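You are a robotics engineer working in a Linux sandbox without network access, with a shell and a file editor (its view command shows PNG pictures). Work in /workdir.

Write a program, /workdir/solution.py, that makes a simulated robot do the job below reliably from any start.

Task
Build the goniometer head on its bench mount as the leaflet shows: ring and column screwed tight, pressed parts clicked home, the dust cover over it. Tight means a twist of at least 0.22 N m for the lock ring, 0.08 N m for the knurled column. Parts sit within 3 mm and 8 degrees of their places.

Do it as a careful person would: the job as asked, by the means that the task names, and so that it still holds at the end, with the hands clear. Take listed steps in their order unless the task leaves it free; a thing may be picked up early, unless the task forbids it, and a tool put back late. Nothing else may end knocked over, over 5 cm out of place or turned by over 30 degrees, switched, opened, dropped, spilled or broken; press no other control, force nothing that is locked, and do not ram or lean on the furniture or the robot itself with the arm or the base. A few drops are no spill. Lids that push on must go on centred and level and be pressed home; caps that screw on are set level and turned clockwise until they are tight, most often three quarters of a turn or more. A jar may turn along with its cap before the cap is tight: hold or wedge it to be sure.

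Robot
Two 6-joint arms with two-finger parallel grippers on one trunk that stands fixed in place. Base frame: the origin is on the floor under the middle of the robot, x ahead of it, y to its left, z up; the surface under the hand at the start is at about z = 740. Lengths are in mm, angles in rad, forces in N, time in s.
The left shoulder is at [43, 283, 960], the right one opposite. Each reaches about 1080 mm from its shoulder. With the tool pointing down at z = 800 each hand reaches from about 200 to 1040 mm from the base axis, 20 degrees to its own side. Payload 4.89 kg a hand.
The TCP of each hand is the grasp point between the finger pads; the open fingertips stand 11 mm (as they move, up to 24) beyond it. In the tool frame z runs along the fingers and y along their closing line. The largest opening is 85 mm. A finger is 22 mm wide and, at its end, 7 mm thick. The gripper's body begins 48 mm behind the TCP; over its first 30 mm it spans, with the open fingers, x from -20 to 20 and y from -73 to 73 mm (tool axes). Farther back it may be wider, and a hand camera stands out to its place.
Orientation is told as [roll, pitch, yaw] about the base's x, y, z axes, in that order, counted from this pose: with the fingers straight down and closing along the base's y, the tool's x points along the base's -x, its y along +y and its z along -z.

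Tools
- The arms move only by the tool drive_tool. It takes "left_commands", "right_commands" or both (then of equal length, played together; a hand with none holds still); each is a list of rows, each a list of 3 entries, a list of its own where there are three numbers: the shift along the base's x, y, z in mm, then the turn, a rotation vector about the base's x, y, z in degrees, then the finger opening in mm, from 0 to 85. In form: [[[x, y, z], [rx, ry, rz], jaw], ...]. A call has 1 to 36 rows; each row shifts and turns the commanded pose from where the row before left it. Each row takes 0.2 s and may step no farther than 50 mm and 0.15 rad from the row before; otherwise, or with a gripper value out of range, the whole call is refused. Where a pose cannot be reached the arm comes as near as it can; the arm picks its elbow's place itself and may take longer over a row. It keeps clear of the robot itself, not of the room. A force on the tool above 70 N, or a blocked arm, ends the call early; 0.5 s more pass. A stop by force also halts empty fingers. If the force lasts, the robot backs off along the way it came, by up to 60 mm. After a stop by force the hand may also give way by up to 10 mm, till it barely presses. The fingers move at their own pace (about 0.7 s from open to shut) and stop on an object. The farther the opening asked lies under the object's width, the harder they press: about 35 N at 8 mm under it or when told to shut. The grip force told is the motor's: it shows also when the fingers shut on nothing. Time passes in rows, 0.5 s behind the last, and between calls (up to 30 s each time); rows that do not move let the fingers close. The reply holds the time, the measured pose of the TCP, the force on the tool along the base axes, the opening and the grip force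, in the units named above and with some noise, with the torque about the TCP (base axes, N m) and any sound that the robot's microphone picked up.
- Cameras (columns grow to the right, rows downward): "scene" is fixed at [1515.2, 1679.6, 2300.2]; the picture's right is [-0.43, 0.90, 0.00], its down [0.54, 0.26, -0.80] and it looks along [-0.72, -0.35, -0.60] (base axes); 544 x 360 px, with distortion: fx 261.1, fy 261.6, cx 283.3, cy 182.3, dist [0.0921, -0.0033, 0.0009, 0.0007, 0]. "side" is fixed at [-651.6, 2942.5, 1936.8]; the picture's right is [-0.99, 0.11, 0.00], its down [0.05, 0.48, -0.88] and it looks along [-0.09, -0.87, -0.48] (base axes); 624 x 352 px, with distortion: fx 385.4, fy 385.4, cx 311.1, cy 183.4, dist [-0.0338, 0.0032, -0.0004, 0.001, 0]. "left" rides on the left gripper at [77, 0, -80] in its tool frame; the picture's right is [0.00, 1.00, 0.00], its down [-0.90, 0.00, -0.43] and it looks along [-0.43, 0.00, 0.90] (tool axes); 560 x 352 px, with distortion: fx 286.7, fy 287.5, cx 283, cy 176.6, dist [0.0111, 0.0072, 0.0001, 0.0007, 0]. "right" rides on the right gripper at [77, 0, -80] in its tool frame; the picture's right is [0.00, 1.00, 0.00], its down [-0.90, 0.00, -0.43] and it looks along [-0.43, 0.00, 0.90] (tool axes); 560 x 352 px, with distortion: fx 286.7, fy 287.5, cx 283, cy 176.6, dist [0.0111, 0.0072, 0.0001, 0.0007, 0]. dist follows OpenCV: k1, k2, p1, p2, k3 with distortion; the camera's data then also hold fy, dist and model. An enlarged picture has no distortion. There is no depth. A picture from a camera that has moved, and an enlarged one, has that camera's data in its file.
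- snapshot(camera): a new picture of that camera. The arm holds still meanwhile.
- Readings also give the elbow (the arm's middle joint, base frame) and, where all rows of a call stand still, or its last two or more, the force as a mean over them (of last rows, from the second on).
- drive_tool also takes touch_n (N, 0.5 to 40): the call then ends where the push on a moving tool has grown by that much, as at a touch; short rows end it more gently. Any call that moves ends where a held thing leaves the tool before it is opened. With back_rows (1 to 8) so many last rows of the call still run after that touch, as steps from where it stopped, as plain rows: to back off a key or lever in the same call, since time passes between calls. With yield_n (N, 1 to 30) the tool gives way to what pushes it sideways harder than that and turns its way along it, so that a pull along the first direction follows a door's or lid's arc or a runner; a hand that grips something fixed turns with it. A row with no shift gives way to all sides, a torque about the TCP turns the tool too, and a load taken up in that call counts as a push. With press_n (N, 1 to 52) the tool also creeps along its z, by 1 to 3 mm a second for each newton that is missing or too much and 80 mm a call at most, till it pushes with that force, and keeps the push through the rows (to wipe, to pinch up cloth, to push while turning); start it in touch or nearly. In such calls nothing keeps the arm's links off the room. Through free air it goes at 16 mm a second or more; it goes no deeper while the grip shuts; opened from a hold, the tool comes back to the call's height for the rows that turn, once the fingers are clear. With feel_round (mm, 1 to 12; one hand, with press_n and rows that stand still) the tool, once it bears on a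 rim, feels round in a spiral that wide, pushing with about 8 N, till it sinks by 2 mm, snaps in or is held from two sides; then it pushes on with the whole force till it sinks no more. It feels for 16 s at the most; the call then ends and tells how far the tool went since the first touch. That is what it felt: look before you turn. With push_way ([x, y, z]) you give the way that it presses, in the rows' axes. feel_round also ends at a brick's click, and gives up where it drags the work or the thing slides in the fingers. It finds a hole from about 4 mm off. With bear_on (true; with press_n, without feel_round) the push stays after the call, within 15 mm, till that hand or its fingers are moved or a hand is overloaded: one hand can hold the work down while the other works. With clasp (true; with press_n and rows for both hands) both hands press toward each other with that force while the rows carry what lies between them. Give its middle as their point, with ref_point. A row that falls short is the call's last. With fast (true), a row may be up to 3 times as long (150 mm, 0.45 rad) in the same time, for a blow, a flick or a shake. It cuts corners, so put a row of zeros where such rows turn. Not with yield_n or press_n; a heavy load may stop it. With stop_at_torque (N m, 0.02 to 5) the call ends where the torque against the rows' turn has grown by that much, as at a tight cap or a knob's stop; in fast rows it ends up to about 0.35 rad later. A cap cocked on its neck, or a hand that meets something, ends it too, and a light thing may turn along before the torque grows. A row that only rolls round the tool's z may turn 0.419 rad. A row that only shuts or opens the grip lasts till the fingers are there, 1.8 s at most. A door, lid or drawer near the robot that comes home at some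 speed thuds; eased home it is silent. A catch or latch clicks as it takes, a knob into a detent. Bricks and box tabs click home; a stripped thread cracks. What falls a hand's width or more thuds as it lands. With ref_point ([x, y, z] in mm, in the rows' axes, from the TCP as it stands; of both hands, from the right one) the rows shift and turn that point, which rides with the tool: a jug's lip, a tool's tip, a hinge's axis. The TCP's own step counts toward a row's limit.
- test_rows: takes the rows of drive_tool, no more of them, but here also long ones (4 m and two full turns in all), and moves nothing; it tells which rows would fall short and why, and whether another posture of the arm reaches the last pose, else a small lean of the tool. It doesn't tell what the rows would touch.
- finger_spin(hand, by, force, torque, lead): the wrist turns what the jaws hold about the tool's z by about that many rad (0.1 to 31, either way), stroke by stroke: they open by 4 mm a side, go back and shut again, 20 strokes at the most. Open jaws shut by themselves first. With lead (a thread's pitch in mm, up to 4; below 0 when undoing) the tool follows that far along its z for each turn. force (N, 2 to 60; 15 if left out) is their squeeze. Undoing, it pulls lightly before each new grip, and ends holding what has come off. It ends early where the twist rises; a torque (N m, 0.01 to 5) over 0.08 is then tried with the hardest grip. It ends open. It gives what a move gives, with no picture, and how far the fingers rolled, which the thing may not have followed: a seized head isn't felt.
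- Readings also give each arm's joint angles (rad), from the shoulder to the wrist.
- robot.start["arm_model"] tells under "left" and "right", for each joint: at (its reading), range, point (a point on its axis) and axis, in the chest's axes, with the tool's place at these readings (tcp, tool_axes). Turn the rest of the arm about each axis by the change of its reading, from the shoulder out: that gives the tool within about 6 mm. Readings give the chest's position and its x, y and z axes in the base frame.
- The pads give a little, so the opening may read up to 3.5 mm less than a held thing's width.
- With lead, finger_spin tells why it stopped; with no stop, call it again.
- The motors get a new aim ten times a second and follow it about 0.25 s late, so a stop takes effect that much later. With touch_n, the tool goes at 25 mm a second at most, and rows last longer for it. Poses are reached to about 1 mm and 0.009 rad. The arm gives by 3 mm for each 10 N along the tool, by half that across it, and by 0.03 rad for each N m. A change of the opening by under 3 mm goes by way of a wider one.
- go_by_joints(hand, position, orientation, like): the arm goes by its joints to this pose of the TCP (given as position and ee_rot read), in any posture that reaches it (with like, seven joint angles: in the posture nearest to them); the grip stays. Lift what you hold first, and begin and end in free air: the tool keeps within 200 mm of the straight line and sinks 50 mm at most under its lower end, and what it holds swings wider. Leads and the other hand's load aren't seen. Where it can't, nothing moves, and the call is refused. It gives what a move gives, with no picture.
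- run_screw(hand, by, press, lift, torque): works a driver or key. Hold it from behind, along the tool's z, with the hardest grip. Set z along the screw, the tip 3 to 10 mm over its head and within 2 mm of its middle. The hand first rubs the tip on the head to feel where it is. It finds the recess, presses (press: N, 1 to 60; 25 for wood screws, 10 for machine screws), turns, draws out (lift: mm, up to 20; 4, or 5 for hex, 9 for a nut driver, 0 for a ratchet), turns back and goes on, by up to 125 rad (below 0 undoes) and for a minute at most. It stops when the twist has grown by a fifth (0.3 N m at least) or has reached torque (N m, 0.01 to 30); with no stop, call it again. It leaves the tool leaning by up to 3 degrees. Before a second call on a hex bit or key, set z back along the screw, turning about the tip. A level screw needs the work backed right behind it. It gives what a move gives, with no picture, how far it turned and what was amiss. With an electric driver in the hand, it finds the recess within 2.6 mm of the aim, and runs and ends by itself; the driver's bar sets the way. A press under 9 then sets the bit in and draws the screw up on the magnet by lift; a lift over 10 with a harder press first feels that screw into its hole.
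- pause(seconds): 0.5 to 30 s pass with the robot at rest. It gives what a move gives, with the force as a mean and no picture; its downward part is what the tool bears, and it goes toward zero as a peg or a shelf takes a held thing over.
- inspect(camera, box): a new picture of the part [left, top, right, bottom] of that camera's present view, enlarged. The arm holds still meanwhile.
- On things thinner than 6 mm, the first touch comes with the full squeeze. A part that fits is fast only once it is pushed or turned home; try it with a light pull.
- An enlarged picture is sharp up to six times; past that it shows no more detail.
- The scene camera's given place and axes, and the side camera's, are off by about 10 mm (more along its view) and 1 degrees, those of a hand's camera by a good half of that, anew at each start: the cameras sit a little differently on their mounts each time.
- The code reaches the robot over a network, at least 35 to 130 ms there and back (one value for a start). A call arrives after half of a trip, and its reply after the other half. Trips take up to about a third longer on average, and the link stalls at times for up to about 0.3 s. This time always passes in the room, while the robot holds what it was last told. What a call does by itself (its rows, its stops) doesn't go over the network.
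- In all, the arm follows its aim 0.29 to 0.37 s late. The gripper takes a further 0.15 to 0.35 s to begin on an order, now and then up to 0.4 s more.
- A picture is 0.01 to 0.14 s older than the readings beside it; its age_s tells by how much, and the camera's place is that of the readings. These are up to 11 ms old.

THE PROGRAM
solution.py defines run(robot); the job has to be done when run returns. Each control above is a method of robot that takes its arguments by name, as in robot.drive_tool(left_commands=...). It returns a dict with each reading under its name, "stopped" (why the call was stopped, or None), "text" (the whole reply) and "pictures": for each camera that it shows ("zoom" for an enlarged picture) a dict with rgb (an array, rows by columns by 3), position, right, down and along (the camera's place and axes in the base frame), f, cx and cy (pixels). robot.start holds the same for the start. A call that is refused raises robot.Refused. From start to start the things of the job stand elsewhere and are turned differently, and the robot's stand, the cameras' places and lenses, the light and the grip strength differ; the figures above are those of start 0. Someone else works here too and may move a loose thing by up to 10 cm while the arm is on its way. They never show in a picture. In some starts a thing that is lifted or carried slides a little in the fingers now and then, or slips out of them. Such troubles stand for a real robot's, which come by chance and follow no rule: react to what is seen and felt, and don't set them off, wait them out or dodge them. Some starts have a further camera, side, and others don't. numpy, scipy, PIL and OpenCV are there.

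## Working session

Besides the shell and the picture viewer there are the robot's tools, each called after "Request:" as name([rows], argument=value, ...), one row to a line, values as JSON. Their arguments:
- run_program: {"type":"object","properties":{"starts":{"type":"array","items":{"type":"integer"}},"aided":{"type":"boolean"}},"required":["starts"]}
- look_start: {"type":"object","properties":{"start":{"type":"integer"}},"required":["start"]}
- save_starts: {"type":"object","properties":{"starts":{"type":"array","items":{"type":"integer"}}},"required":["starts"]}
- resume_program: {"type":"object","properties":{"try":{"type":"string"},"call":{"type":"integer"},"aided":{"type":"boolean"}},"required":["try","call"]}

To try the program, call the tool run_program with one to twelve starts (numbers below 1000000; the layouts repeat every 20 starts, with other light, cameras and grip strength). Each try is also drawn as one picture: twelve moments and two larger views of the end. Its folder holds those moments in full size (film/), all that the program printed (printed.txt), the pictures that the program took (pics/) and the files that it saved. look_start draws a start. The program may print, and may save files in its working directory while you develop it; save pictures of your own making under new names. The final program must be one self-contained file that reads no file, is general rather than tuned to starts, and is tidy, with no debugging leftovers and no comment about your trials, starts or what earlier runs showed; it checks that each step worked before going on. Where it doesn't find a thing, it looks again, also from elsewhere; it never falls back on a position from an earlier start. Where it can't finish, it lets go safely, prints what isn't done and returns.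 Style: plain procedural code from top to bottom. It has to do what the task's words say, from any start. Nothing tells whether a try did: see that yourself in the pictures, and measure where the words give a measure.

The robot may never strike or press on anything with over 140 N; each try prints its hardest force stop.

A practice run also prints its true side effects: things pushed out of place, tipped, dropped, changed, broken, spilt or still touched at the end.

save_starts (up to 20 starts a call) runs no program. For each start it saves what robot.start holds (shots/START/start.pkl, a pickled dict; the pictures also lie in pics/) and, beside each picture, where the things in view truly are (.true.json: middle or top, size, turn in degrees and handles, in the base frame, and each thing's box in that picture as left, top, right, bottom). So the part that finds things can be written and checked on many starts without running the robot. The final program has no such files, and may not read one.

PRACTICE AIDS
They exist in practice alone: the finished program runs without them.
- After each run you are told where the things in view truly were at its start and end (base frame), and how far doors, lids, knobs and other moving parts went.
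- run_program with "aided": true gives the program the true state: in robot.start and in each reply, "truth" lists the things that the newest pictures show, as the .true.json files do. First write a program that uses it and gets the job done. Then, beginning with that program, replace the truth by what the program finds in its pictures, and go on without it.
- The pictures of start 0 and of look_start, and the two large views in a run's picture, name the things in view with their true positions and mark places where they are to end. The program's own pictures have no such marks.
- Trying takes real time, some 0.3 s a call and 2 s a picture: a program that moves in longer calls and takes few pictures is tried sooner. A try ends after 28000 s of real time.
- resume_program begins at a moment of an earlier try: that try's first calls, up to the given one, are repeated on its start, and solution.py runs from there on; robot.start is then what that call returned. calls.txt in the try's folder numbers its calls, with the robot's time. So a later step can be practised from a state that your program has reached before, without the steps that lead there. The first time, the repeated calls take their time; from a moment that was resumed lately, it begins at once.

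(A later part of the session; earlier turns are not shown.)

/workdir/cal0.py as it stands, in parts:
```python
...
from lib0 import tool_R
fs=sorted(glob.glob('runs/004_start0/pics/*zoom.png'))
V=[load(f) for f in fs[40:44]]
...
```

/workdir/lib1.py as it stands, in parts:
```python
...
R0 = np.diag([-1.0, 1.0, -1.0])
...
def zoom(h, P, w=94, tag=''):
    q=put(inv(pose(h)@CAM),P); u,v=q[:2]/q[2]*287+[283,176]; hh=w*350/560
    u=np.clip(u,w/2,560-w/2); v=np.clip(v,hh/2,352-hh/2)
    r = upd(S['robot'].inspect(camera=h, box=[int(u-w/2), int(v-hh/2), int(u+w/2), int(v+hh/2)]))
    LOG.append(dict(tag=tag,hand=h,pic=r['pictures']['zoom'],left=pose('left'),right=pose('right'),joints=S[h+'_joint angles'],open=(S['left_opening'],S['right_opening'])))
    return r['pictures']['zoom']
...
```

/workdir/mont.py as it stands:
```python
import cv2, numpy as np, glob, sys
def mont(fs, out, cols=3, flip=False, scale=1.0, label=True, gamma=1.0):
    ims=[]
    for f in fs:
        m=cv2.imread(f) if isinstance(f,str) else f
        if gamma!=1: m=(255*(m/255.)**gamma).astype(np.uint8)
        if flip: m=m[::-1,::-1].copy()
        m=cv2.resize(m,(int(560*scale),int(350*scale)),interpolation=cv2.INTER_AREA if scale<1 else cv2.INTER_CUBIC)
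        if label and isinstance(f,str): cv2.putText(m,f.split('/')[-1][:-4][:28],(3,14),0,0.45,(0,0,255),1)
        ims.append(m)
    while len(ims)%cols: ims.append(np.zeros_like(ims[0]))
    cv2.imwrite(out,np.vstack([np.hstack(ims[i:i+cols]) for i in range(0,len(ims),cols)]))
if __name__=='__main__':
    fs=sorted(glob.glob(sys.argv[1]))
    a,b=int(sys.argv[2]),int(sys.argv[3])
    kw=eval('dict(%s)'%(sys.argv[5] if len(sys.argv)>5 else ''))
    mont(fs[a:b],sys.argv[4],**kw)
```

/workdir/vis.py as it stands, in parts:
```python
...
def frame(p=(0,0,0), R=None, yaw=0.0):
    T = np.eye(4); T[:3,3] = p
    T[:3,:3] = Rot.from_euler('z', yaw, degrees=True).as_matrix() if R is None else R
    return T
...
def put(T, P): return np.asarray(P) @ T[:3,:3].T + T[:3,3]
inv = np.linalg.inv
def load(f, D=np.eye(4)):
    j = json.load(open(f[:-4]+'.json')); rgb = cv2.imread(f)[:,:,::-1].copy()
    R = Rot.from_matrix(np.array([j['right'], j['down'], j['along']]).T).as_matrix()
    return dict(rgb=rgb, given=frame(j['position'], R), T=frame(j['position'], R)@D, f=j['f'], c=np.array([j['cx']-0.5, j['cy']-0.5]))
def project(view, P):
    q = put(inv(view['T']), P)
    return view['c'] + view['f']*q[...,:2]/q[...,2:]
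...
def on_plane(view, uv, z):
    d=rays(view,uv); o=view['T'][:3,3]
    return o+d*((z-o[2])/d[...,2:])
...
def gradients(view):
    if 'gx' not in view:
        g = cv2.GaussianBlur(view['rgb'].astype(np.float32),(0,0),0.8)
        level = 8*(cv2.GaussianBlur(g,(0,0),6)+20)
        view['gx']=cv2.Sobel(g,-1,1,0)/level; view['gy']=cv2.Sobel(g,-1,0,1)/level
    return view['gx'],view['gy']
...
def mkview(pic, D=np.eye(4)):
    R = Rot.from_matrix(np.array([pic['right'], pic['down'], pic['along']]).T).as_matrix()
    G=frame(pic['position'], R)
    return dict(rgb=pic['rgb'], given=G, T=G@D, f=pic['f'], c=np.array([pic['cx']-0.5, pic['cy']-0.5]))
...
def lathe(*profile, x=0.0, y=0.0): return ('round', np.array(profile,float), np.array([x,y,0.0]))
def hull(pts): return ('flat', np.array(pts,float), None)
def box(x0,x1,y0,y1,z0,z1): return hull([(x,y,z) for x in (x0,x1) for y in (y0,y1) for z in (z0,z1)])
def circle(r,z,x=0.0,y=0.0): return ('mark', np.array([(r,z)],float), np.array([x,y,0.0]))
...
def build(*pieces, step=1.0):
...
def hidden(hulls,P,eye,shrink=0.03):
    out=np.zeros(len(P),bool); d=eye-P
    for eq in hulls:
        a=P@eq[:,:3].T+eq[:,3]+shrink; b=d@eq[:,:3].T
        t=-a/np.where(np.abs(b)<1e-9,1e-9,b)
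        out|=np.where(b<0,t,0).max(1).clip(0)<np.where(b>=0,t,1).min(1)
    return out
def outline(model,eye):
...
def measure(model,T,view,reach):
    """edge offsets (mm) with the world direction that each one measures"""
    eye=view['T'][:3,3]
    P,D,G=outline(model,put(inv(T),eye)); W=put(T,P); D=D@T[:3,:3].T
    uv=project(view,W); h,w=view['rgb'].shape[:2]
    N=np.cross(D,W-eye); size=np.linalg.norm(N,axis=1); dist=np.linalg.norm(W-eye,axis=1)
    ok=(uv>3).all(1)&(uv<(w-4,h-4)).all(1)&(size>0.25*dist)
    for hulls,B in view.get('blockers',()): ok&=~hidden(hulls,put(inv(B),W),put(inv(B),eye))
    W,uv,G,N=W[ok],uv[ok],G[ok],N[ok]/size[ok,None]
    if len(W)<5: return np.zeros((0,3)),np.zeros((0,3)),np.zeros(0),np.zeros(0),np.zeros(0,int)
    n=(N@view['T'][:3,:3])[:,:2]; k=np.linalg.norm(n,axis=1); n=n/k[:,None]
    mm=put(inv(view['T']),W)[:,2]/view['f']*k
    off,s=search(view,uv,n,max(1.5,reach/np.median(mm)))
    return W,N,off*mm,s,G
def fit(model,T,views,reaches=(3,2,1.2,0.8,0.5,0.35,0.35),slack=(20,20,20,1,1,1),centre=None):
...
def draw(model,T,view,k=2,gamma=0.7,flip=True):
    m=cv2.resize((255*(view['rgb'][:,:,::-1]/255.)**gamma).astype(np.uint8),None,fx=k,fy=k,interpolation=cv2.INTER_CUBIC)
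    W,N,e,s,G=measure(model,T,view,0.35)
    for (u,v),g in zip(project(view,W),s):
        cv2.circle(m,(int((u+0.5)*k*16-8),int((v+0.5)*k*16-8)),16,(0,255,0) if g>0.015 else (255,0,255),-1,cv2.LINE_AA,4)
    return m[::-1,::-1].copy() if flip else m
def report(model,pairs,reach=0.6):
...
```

```bash
cd /workdir; cat >> vis.py <<'EOF'
def response(view, mm, dist):
    """edge strength for 12 directions on a copy with mm per pixel at that distance"""
    k=round(min(1.0,dist/view['f']/mm),2)
    if ('resp',k) not in view:
        small=dict(rgb=cv2.resize(view['rgb'],None,fx=k,fy=k,interpolation=cv2.INTER_AREA))
        gx,gy=gradients(small); out=[]
        for a in np.arange(12)*np.pi/12:
            s=np.linalg.norm(gx*np.cos(a)+gy*np.sin(a),axis=2)-1.5*np.linalg.norm(gy*np.cos(a)-gx*np.sin(a),axis=2)
            s=np.maximum(s-0.004,0); s=(s/(s+0.03)).astype(np.float32)
            out.append(cv2.GaussianBlur(s,(0,0),0.8)-0.7*cv2.GaussianBlur(s,(0,0),5))
        view['resp',k]=np.array(out)
    return view['resp',k],k
def locate(model,poses,view,radius,keep=3,mm=0.5):
    eye=view['T'][:3,3]; found=[]
    c0=put(poses[0],model['P'].mean(0)); dist=put(inv(view['T']),c0)[2]
    R,k=response(view,mm,dist); r=int(radius*view['f']*k/dist)+1
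    pad=r+2; R=np.pad(R,((0,0),(pad,pad),(pad,pad)))
    for T in poses:
        P,D,G=outline(model,put(inv(T),eye)); W=put(T,P); D=D@T[:3,:3].T
        pick=np.linspace(0,len(W)-1,min(len(W),220)).astype(int); W,D=W[pick],D[pick]
        for hulls,B in view.get('blockers',()):
            ok=~hidden(hulls,put(inv(B),W),put(inv(B),eye)); W,D=W[ok],D[ok]
        n=np.cross(D,W-eye)@view['T'][:3,:3]
        b=np.round(np.arctan2(n[:,1],n[:,0])*12/np.pi).astype(int)%12
        uv=np.round((project(view,W)+0.5)*k-0.5).astype(int)+pad
        total=np.zeros((2*r+1,2*r+1),np.float32)
        for (u,v),j in zip(uv,b):
            if r<=u<R.shape[2]-r and r<=v<R.shape[1]-r: total+=R[j,v-r:v+r+1,u-r:u+r+1]
        v,u=np.unravel_index(total.argmax(),total.shape)
        c=put(T,model['P'].mean(0))
        found.append((total[v,u]/max(len(W),1),frame(on_plane(view,project(view,c)+np.array([u-r,v-r])/k,c[2])-c)@T))
    return sorted(found,key=lambda f:-f[0])[:keep]
EOF
cat > models.py <<'EOF'
from vis import *
def turn(pieces):
    out=[]
    for kind,data,at in pieces:
        if kind in ('flat','line'): out.append((kind,np.c_[data[:,1],-data[:,0],data[:,2]],at))
        else: out.append((kind,data,np.array([at[1],-at[0],0])))
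    return out
def bed(z):
    rail=hull([(x,s*w,z+h) for s in (-1,1) for x,w,h in ((15,5,0),(15,7.5,5),(-10,5,0),(-10,7.5,5),(-15,3,0),(-15,4.5,3))])
    return [box(15,20,-15,15,z,z+7),rail,circle(2.1,z,x=-21.5)]
def feet(a,b):
    return [hull([(x,s*y,z) for x in (-15,15) for y,z in ((5.2,0),(7.8,5.2),(w,0),(w,5.2))]) for s,w in ((1,a),(-1,b))]
M={}
M['mount']=build(lathe((55,0),(55,11.2),(54.2,12),(35.2,12),(35.2,18.4),(34,20),(17.9,20),(17.9,31.6),(4,32),(4,37),(3,38)),lathe((1.4,32),(1.4,35),(0.9,35.6),x=12))
M['base']=build(lathe((18,0),(18,6),(13,6),(13,23),(12,24),(4,24),(4,29),(3,30)),lathe((1.4,24),(1.4,27),(0.9,27.6),x=9.3))
M['ring']=build(lathe((25,0),(25,16.3),(24.3,17)),circle(13.6,17),circle(25,12),circle(18.5,0))
M['rail']=build(*turn([box(-30,20,-15,15,0,7)]+bed(7)),circle(1.8,7,x=9.3),circle(4.2,0),circle(1.8,0,x=9.3),circle(2.1,0,y=21.5))
M['lower']=build(box(-30,20,-15,15,5.2,12),*bed(12),*turn(feet(20,30)))
M['upper']=build(box(-15,15,-15,15,5.2,12),*feet(15,15),lathe((2.9,12),(2.9,19.3),(2.2,20)))
M['pin']=build(lathe((1.4,0),(2,0.7),(2,6),(5,6),(6,7),(6,29),(5,30)),step=0.7)
M['column']=build(lathe((6.5,0),(6.5,13),(10.8,13),(10.8,23.2),(10,24),(3,24),(3,29.2),(2.2,30)),circle(3.5,0),circle(6.5,9),step=0.7)
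M['cup']=build(lathe((8.3,0),(9,0.7),(9,13.3),(8.3,14)),circle(9,6),circle(9,10),circle(6.5,14),circle(3.6,0),step=0.7)
M['sample']=build(lathe((5.3,0),(6,0.7),(6,11),(5,12),(0.5,12),(0.5,21)),step=0.7)
EOF
cat > dims.py <<'EOF'
from models import *
import pickle,sys
from scipy.optimize import least_squares
fs=sorted(glob.glob('runs/004_start0/pics/*zoom.png'))
V=[load(f) for f in fs]
tr=[('base',(526,31,740),156),('lower',(779-4.9,134-1,748),102),('upper',(718,73,748),125),('sample',(620,-280,760),0),('ring',(681,221,748),0),('rail',(806+4.5,199-2.1,748),-25),('pin',(541,-237,740),0),('pin',(628,-232,748),0),('column',(861,-354,740),0),('cup',(840,-2,749),0),('mount',(670,-30,748),-90)]
out=[]
for i,(n,p,y) in enumerate(tr):
    T0=frame(p,yaw=y+90)
    if n=='cup': T0=frame((840,-2,749),yaw=3)@frame(R=Rot.from_euler('y',90,degrees=True).as_matrix())@frame((0,0,-7))
    for v in V[4*i:4*i+4]:
        s,T=locate(M[n],[T0],v,10)[0]
        T,s=fit(M[n],T,[v],(1.5,1,.7,.5,.35,.35),slack=(20,20,20,.03,.03,.03))
        out.append((n,T,v,s))
L=pickle.load(open('runs/007_start8/log.pkl','rb'))
def tip(w): return np.interp(w,[0,12,20,30,40,50,60,85],[23.9,24.3,24.1,23.5,22.3,20.7,18.8,10.8])
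from lib1 import R0
for i,(n,h,w,dz,yaw,dx) in enumerate([('base','left',28,9,97,0),('ring','left',50,8,0,0),('lower','left',30,1.5,0,5),('upper','left',30,2.5,0,0),('rail','right',30,2.5,90,5),('column','right',22,16,0,0),(None,)*6,('pin','right',12,20.5,0,0)]):
    if n is None: continue
    for l in L[5*i:5*i+5]:
        v=mkview(l['pic']); o=l['open'][0 if h=='left' else 1]; t=tip(o)
        v['blockers']=[(build(*[box(-11,11,s*o/2,s*(o/2+7),t-38,t) for s in (-1,1)],*[box(-8,8,s*o/2,s*(o/2+13),t-60,t-7) for s in (-1,1)])['hulls'],l[h])]
        T0=l[h]@frame((0,0,t+dz),R0)@frame((dx,0,0),yaw=yaw)
        best=None
        c=put(T0,M[n]['P'].mean(0)); R=v['T'][:3,:3]
        # search in the picture's plane
        v2=dict(v); B=inv(frame(c,R@np.diag([1,-1,-1]))); v2['T']=B@v['T']; v2['blockers']=[(v['blockers'][0][0],B@l[h])]
        s,T=locate(M[n],[B@T0],v2,9)[0]; T=inv(B)@T
        v['blockers']=[(v['blockers'][0][0],frame(T[:3,3]-T0[:3,3])@l[h])]
        T,s=fit(M[n],T,[v],(2,1.5,1,.7,.5,.35,.35),slack=(20,20,20,.1,.1,.1))
        out.append((n,T,v,s))
for n in sys.argv[1:]:
    o=[a for a in out if a[0]==n]
    print(n,np.array([a[3] for a in o]))
    report(M[n],[(a[1],a[2]) for a in o if a[3]>0.3],0.7)
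from mont import mont
mont([draw(M[a[0]],a[1],a[2],k=1) for a in out if a[0] in sys.argv[1:]],'v/a.png',cols=5,scale=0.7)
EOF
python3 dims.py base ring column pin cup sample
```

```text
base [0.65 0.75 0.64 0.74 0.77 0.68 0.55 0.83 0.68]
  C [0. 0. 0.] 18.0 0.0 n 446 s 0.084 good 0.62 d [-0.01  0.05]
  C [0. 0. 0.] 18.0 6.0 n 633 s 0.234 good 0.48 d [-0.06 -0.1 ]
  C [0. 0. 0.] 13.0 6.0 n 255 s 0.103 good 0.50 d [-0.01 -0.01]
  C [0. 0. 0.] 13.0 23.0 n 490 s 0.138 good 0.48 d [-0.02  0.11]
  C [0. 0. 0.] 12.0 24.0 n 459 s 0.200 good 0.50 d [0.04 0.06]
  C [0. 0. 0.] 4.0 24.0 n 78 s 0.124 good 0.52 d [-0.03 -0.04]
  C [0. 0. 0.] 4.0 29.0 n 144 s 0.200 good 0.64 d [ 0.04 -0.09]
  C [0. 0. 0.] 3.0 30.0 n 114 s 0.216 good 0.42 d [ 0.12 -0.04]
  C [9.3 0.  0. ] 1.4 24.0 n 58 s 0.121 good 0.48 d [0.11 0.05]
  C [9.3 0.  0. ] 1.4 27.0 n 93 s 0.118 good 0.43 d [0.07 0.05]
  C [9.3 0.  0. ] 0.9 27.6 n 107 s 0.171 good 0.44 d [-0.02  0.06]
  S [0. 0. 0.] 18.0 0.0 18.0 6.0 n 84 s 0.171 good 0.61 d [-0.02 -0.  ]
  S [0. 0. 0.] 13.0 6.0 13.0 23.0 n 162 s 0.306 good 0.78 d [0.05 0.  ]
  S [0. 0. 0.] 4.0 24.0 4.0 29.0 n 55 s 0.280 good 0.75 d [-0.03 -0.  ]
  S [9.3 0.  0. ] 1.4 24.0 1.4 27.0 n 33 s 0.334 good 0.52 d [0.02 0.  ]
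ring [0.59 0.46 0.46 0.43 0.63 0.7  0.69 0.71 0.68]
  C [0. 0. 0.] 25.0 0.0 n 704 s 0.156 good 0.43 d [-0.03  0.  ]
  C [0. 0. 0.] 25.0 16.3 n 1003 s 0.155 good 0.55 d [-0.07  0.02]
  C [0. 0. 0.] 24.3 17.0 n 1070 s 0.164 good 0.54 d [ 0.06 -0.02]
  C [0. 0. 0.] 13.6 17.0 n 574 s 0.338 good 0.41 d [ 0.13 -0.03]
  C [0. 0. 0.] 25.0 12.0 n 566 s 0.128 good 0.34 d [-0.07  0.34]
  C [0. 0. 0.] 18.5 0.0 n 116 s 0.252 good 0.74 d [0.18 0.32]
  S [0. 0. 0.] 25.0 0.0 25.0 16.3 n 229 s 0.148 good 0.32 d [ 0.09 -0.  ]
column [0.77 0.75 0.69 0.76 0.86 0.79 0.82 0.73 0.77]
  C [0. 0. 0.] 6.5 0.0 n 142 s 0.204 good 0.77 d [-0.07 -0.06]
  C [0. 0. 0.] 6.5 13.0 n 30 s 0.082 good 0.40 d [ 0.12 -0.27]
  C [0. 0. 0.] 10.8 13.0 n 397 s 0.216 good 0.69 d [0.05 0.05]
  C [0. 0. 0.] 10.8 23.2 n 566 s 0.191 good 0.54 d [-0.03 -0.06]
  C [0. 0. 0.] 10.0 24.0 n 516 s 0.221 good 0.59 d [0.03 0.03]
  C [0. 0. 0.] 3.0 24.0 n 99 s 0.169 good 0.47 d [-0.07 -0.18]
  C [0. 0. 0.] 3.0 29.2 n 147 s 0.286 good 0.75 d [-0.03 -0.03]
  C [0. 0. 0.] 2.2 30.0 n 108 s 0.268 good 0.50 d [0.03 0.15]
  C [0. 0. 0.] 3.5 0.0 n 31 s 0.271 good 0.63 d [-0.06  0.25]
  C [0. 0. 0.] 6.5 9.0 n 102 s 0.220 good 0.71 d [-0.15 -0.12]
  S [0. 0. 0.] 6.5 0.0 6.5 13.0 n 134 s 0.265 good 0.85 d [-0.03 -0.  ]
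  S [0. 0. 0.] 10.8 13.0 10.8 23.2 n 144 s 0.161 good 0.33 d [0.01 0.  ]
  S [0. 0. 0.] 3.0 24.0 3.0 29.2 n 77 s 0.246 good 0.82 d [-0.04 -0.  ]
pin [0.71 0.79 0.76 0.86 0.68 0.72 0.77 0.76 0.74 0.78 0.58 0.77 0.88]
  C [0. 0. 0.] 1.4 0.0 n 16 s 0.226 good 0.48 d [0.02 0.02]
  C [0. 0. 0.] 2.0 0.7 n 17 s 0.334 good 0.74 d [-0.14  0.24]
  C [0. 0. 0.] 5.0 6.0 n 58 s 0.077 good 0.30 d [ 0.25 -0.4 ]
  C [0. 0. 0.] 6.0 7.0 n 302 s 0.266 good 0.77 d [-0.   -0.02]
  C [0. 0. 0.] 6.0 29.0 n 512 s 0.374 good 0.65 d [-0.01 -0.05]
  C [0. 0. 0.] 5.0 30.0 n 410 s 0.157 good 0.29 d [-0.1   0.16]
  S [0. 0. 0.] 2.0 0.7 2.0 6.0 n 18 s 0.252 good 0.90 d [-0.17 -0.  ]
  S [0. 0. 0.] 6.0 7.0 6.0 29.0 n 576 s 0.344 good 0.89 d [-0.  0.]
cup [0.79 0.8  0.81 0.57]
  C [0. 0. 0.] 8.3 0.0 n 267 s 0.357 good 0.72 d [0.06 0.03]
  C [0. 0. 0.] 9.0 0.7 n 191 s 0.214 good 0.49 d [-0.   -0.13]
  C [0. 0. 0.] 9.0 13.3 n 147 s 0.315 good 0.47 d [-0.04  0.14]
  C [0. 0. 0.] 8.3 14.0 n 120 s 0.360 good 0.60 d [ 0.04 -0.03]
  C [0. 0. 0.] 9.0 6.0 n 142 s 0.293 good 0.68 d [ 0.03 -0.06]
  C [0. 0. 0.] 9.0 10.0 n 144 s 0.194 good 0.58 d [-0.1   0.03]
  C [0. 0. 0.] 3.6 0.0 n 116 s 0.384 good 0.74 d [0.26 0.06]
  S [0. 0. 0.] 9.0 0.7 9.0 13.3 n 144 s 0.282 good 0.70 d [-0.02  0.  ]
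sample [0.71 0.6  0.65 0.57]
  C [0. 0. 0.] 6.0 0.7 n 84 s 0.324 good 0.58 d [0.08 0.2 ]
  C [0. 0. 0.] 6.0 11.0 n 212 s 0.231 good 0.67 d [-0.02 -0.17]
  C [0. 0. 0.] 5.0 12.0 n 176 s 0.190 good 0.32 d [0.19 0.51]
  C [0. 0. 0.] 0.5 12.0 n 39 s 0.146 good 0.76 d [-0.    0.34]
  C [0. 0. 0.] 0.5 21.0 n 64 s 0.184 good 0.48 d [0.03 0.05]
  S [0. 0. 0.] 6.0 0.7 6.0 11.0 n 84 s 0.175 good 0.56 d [ 0. -0.]
  S [0. 0. 0.] 0.5 12.0 0.5 21.0 n 72 s 0.166 good 0.60 d [ 0.12 -0.  ]
```

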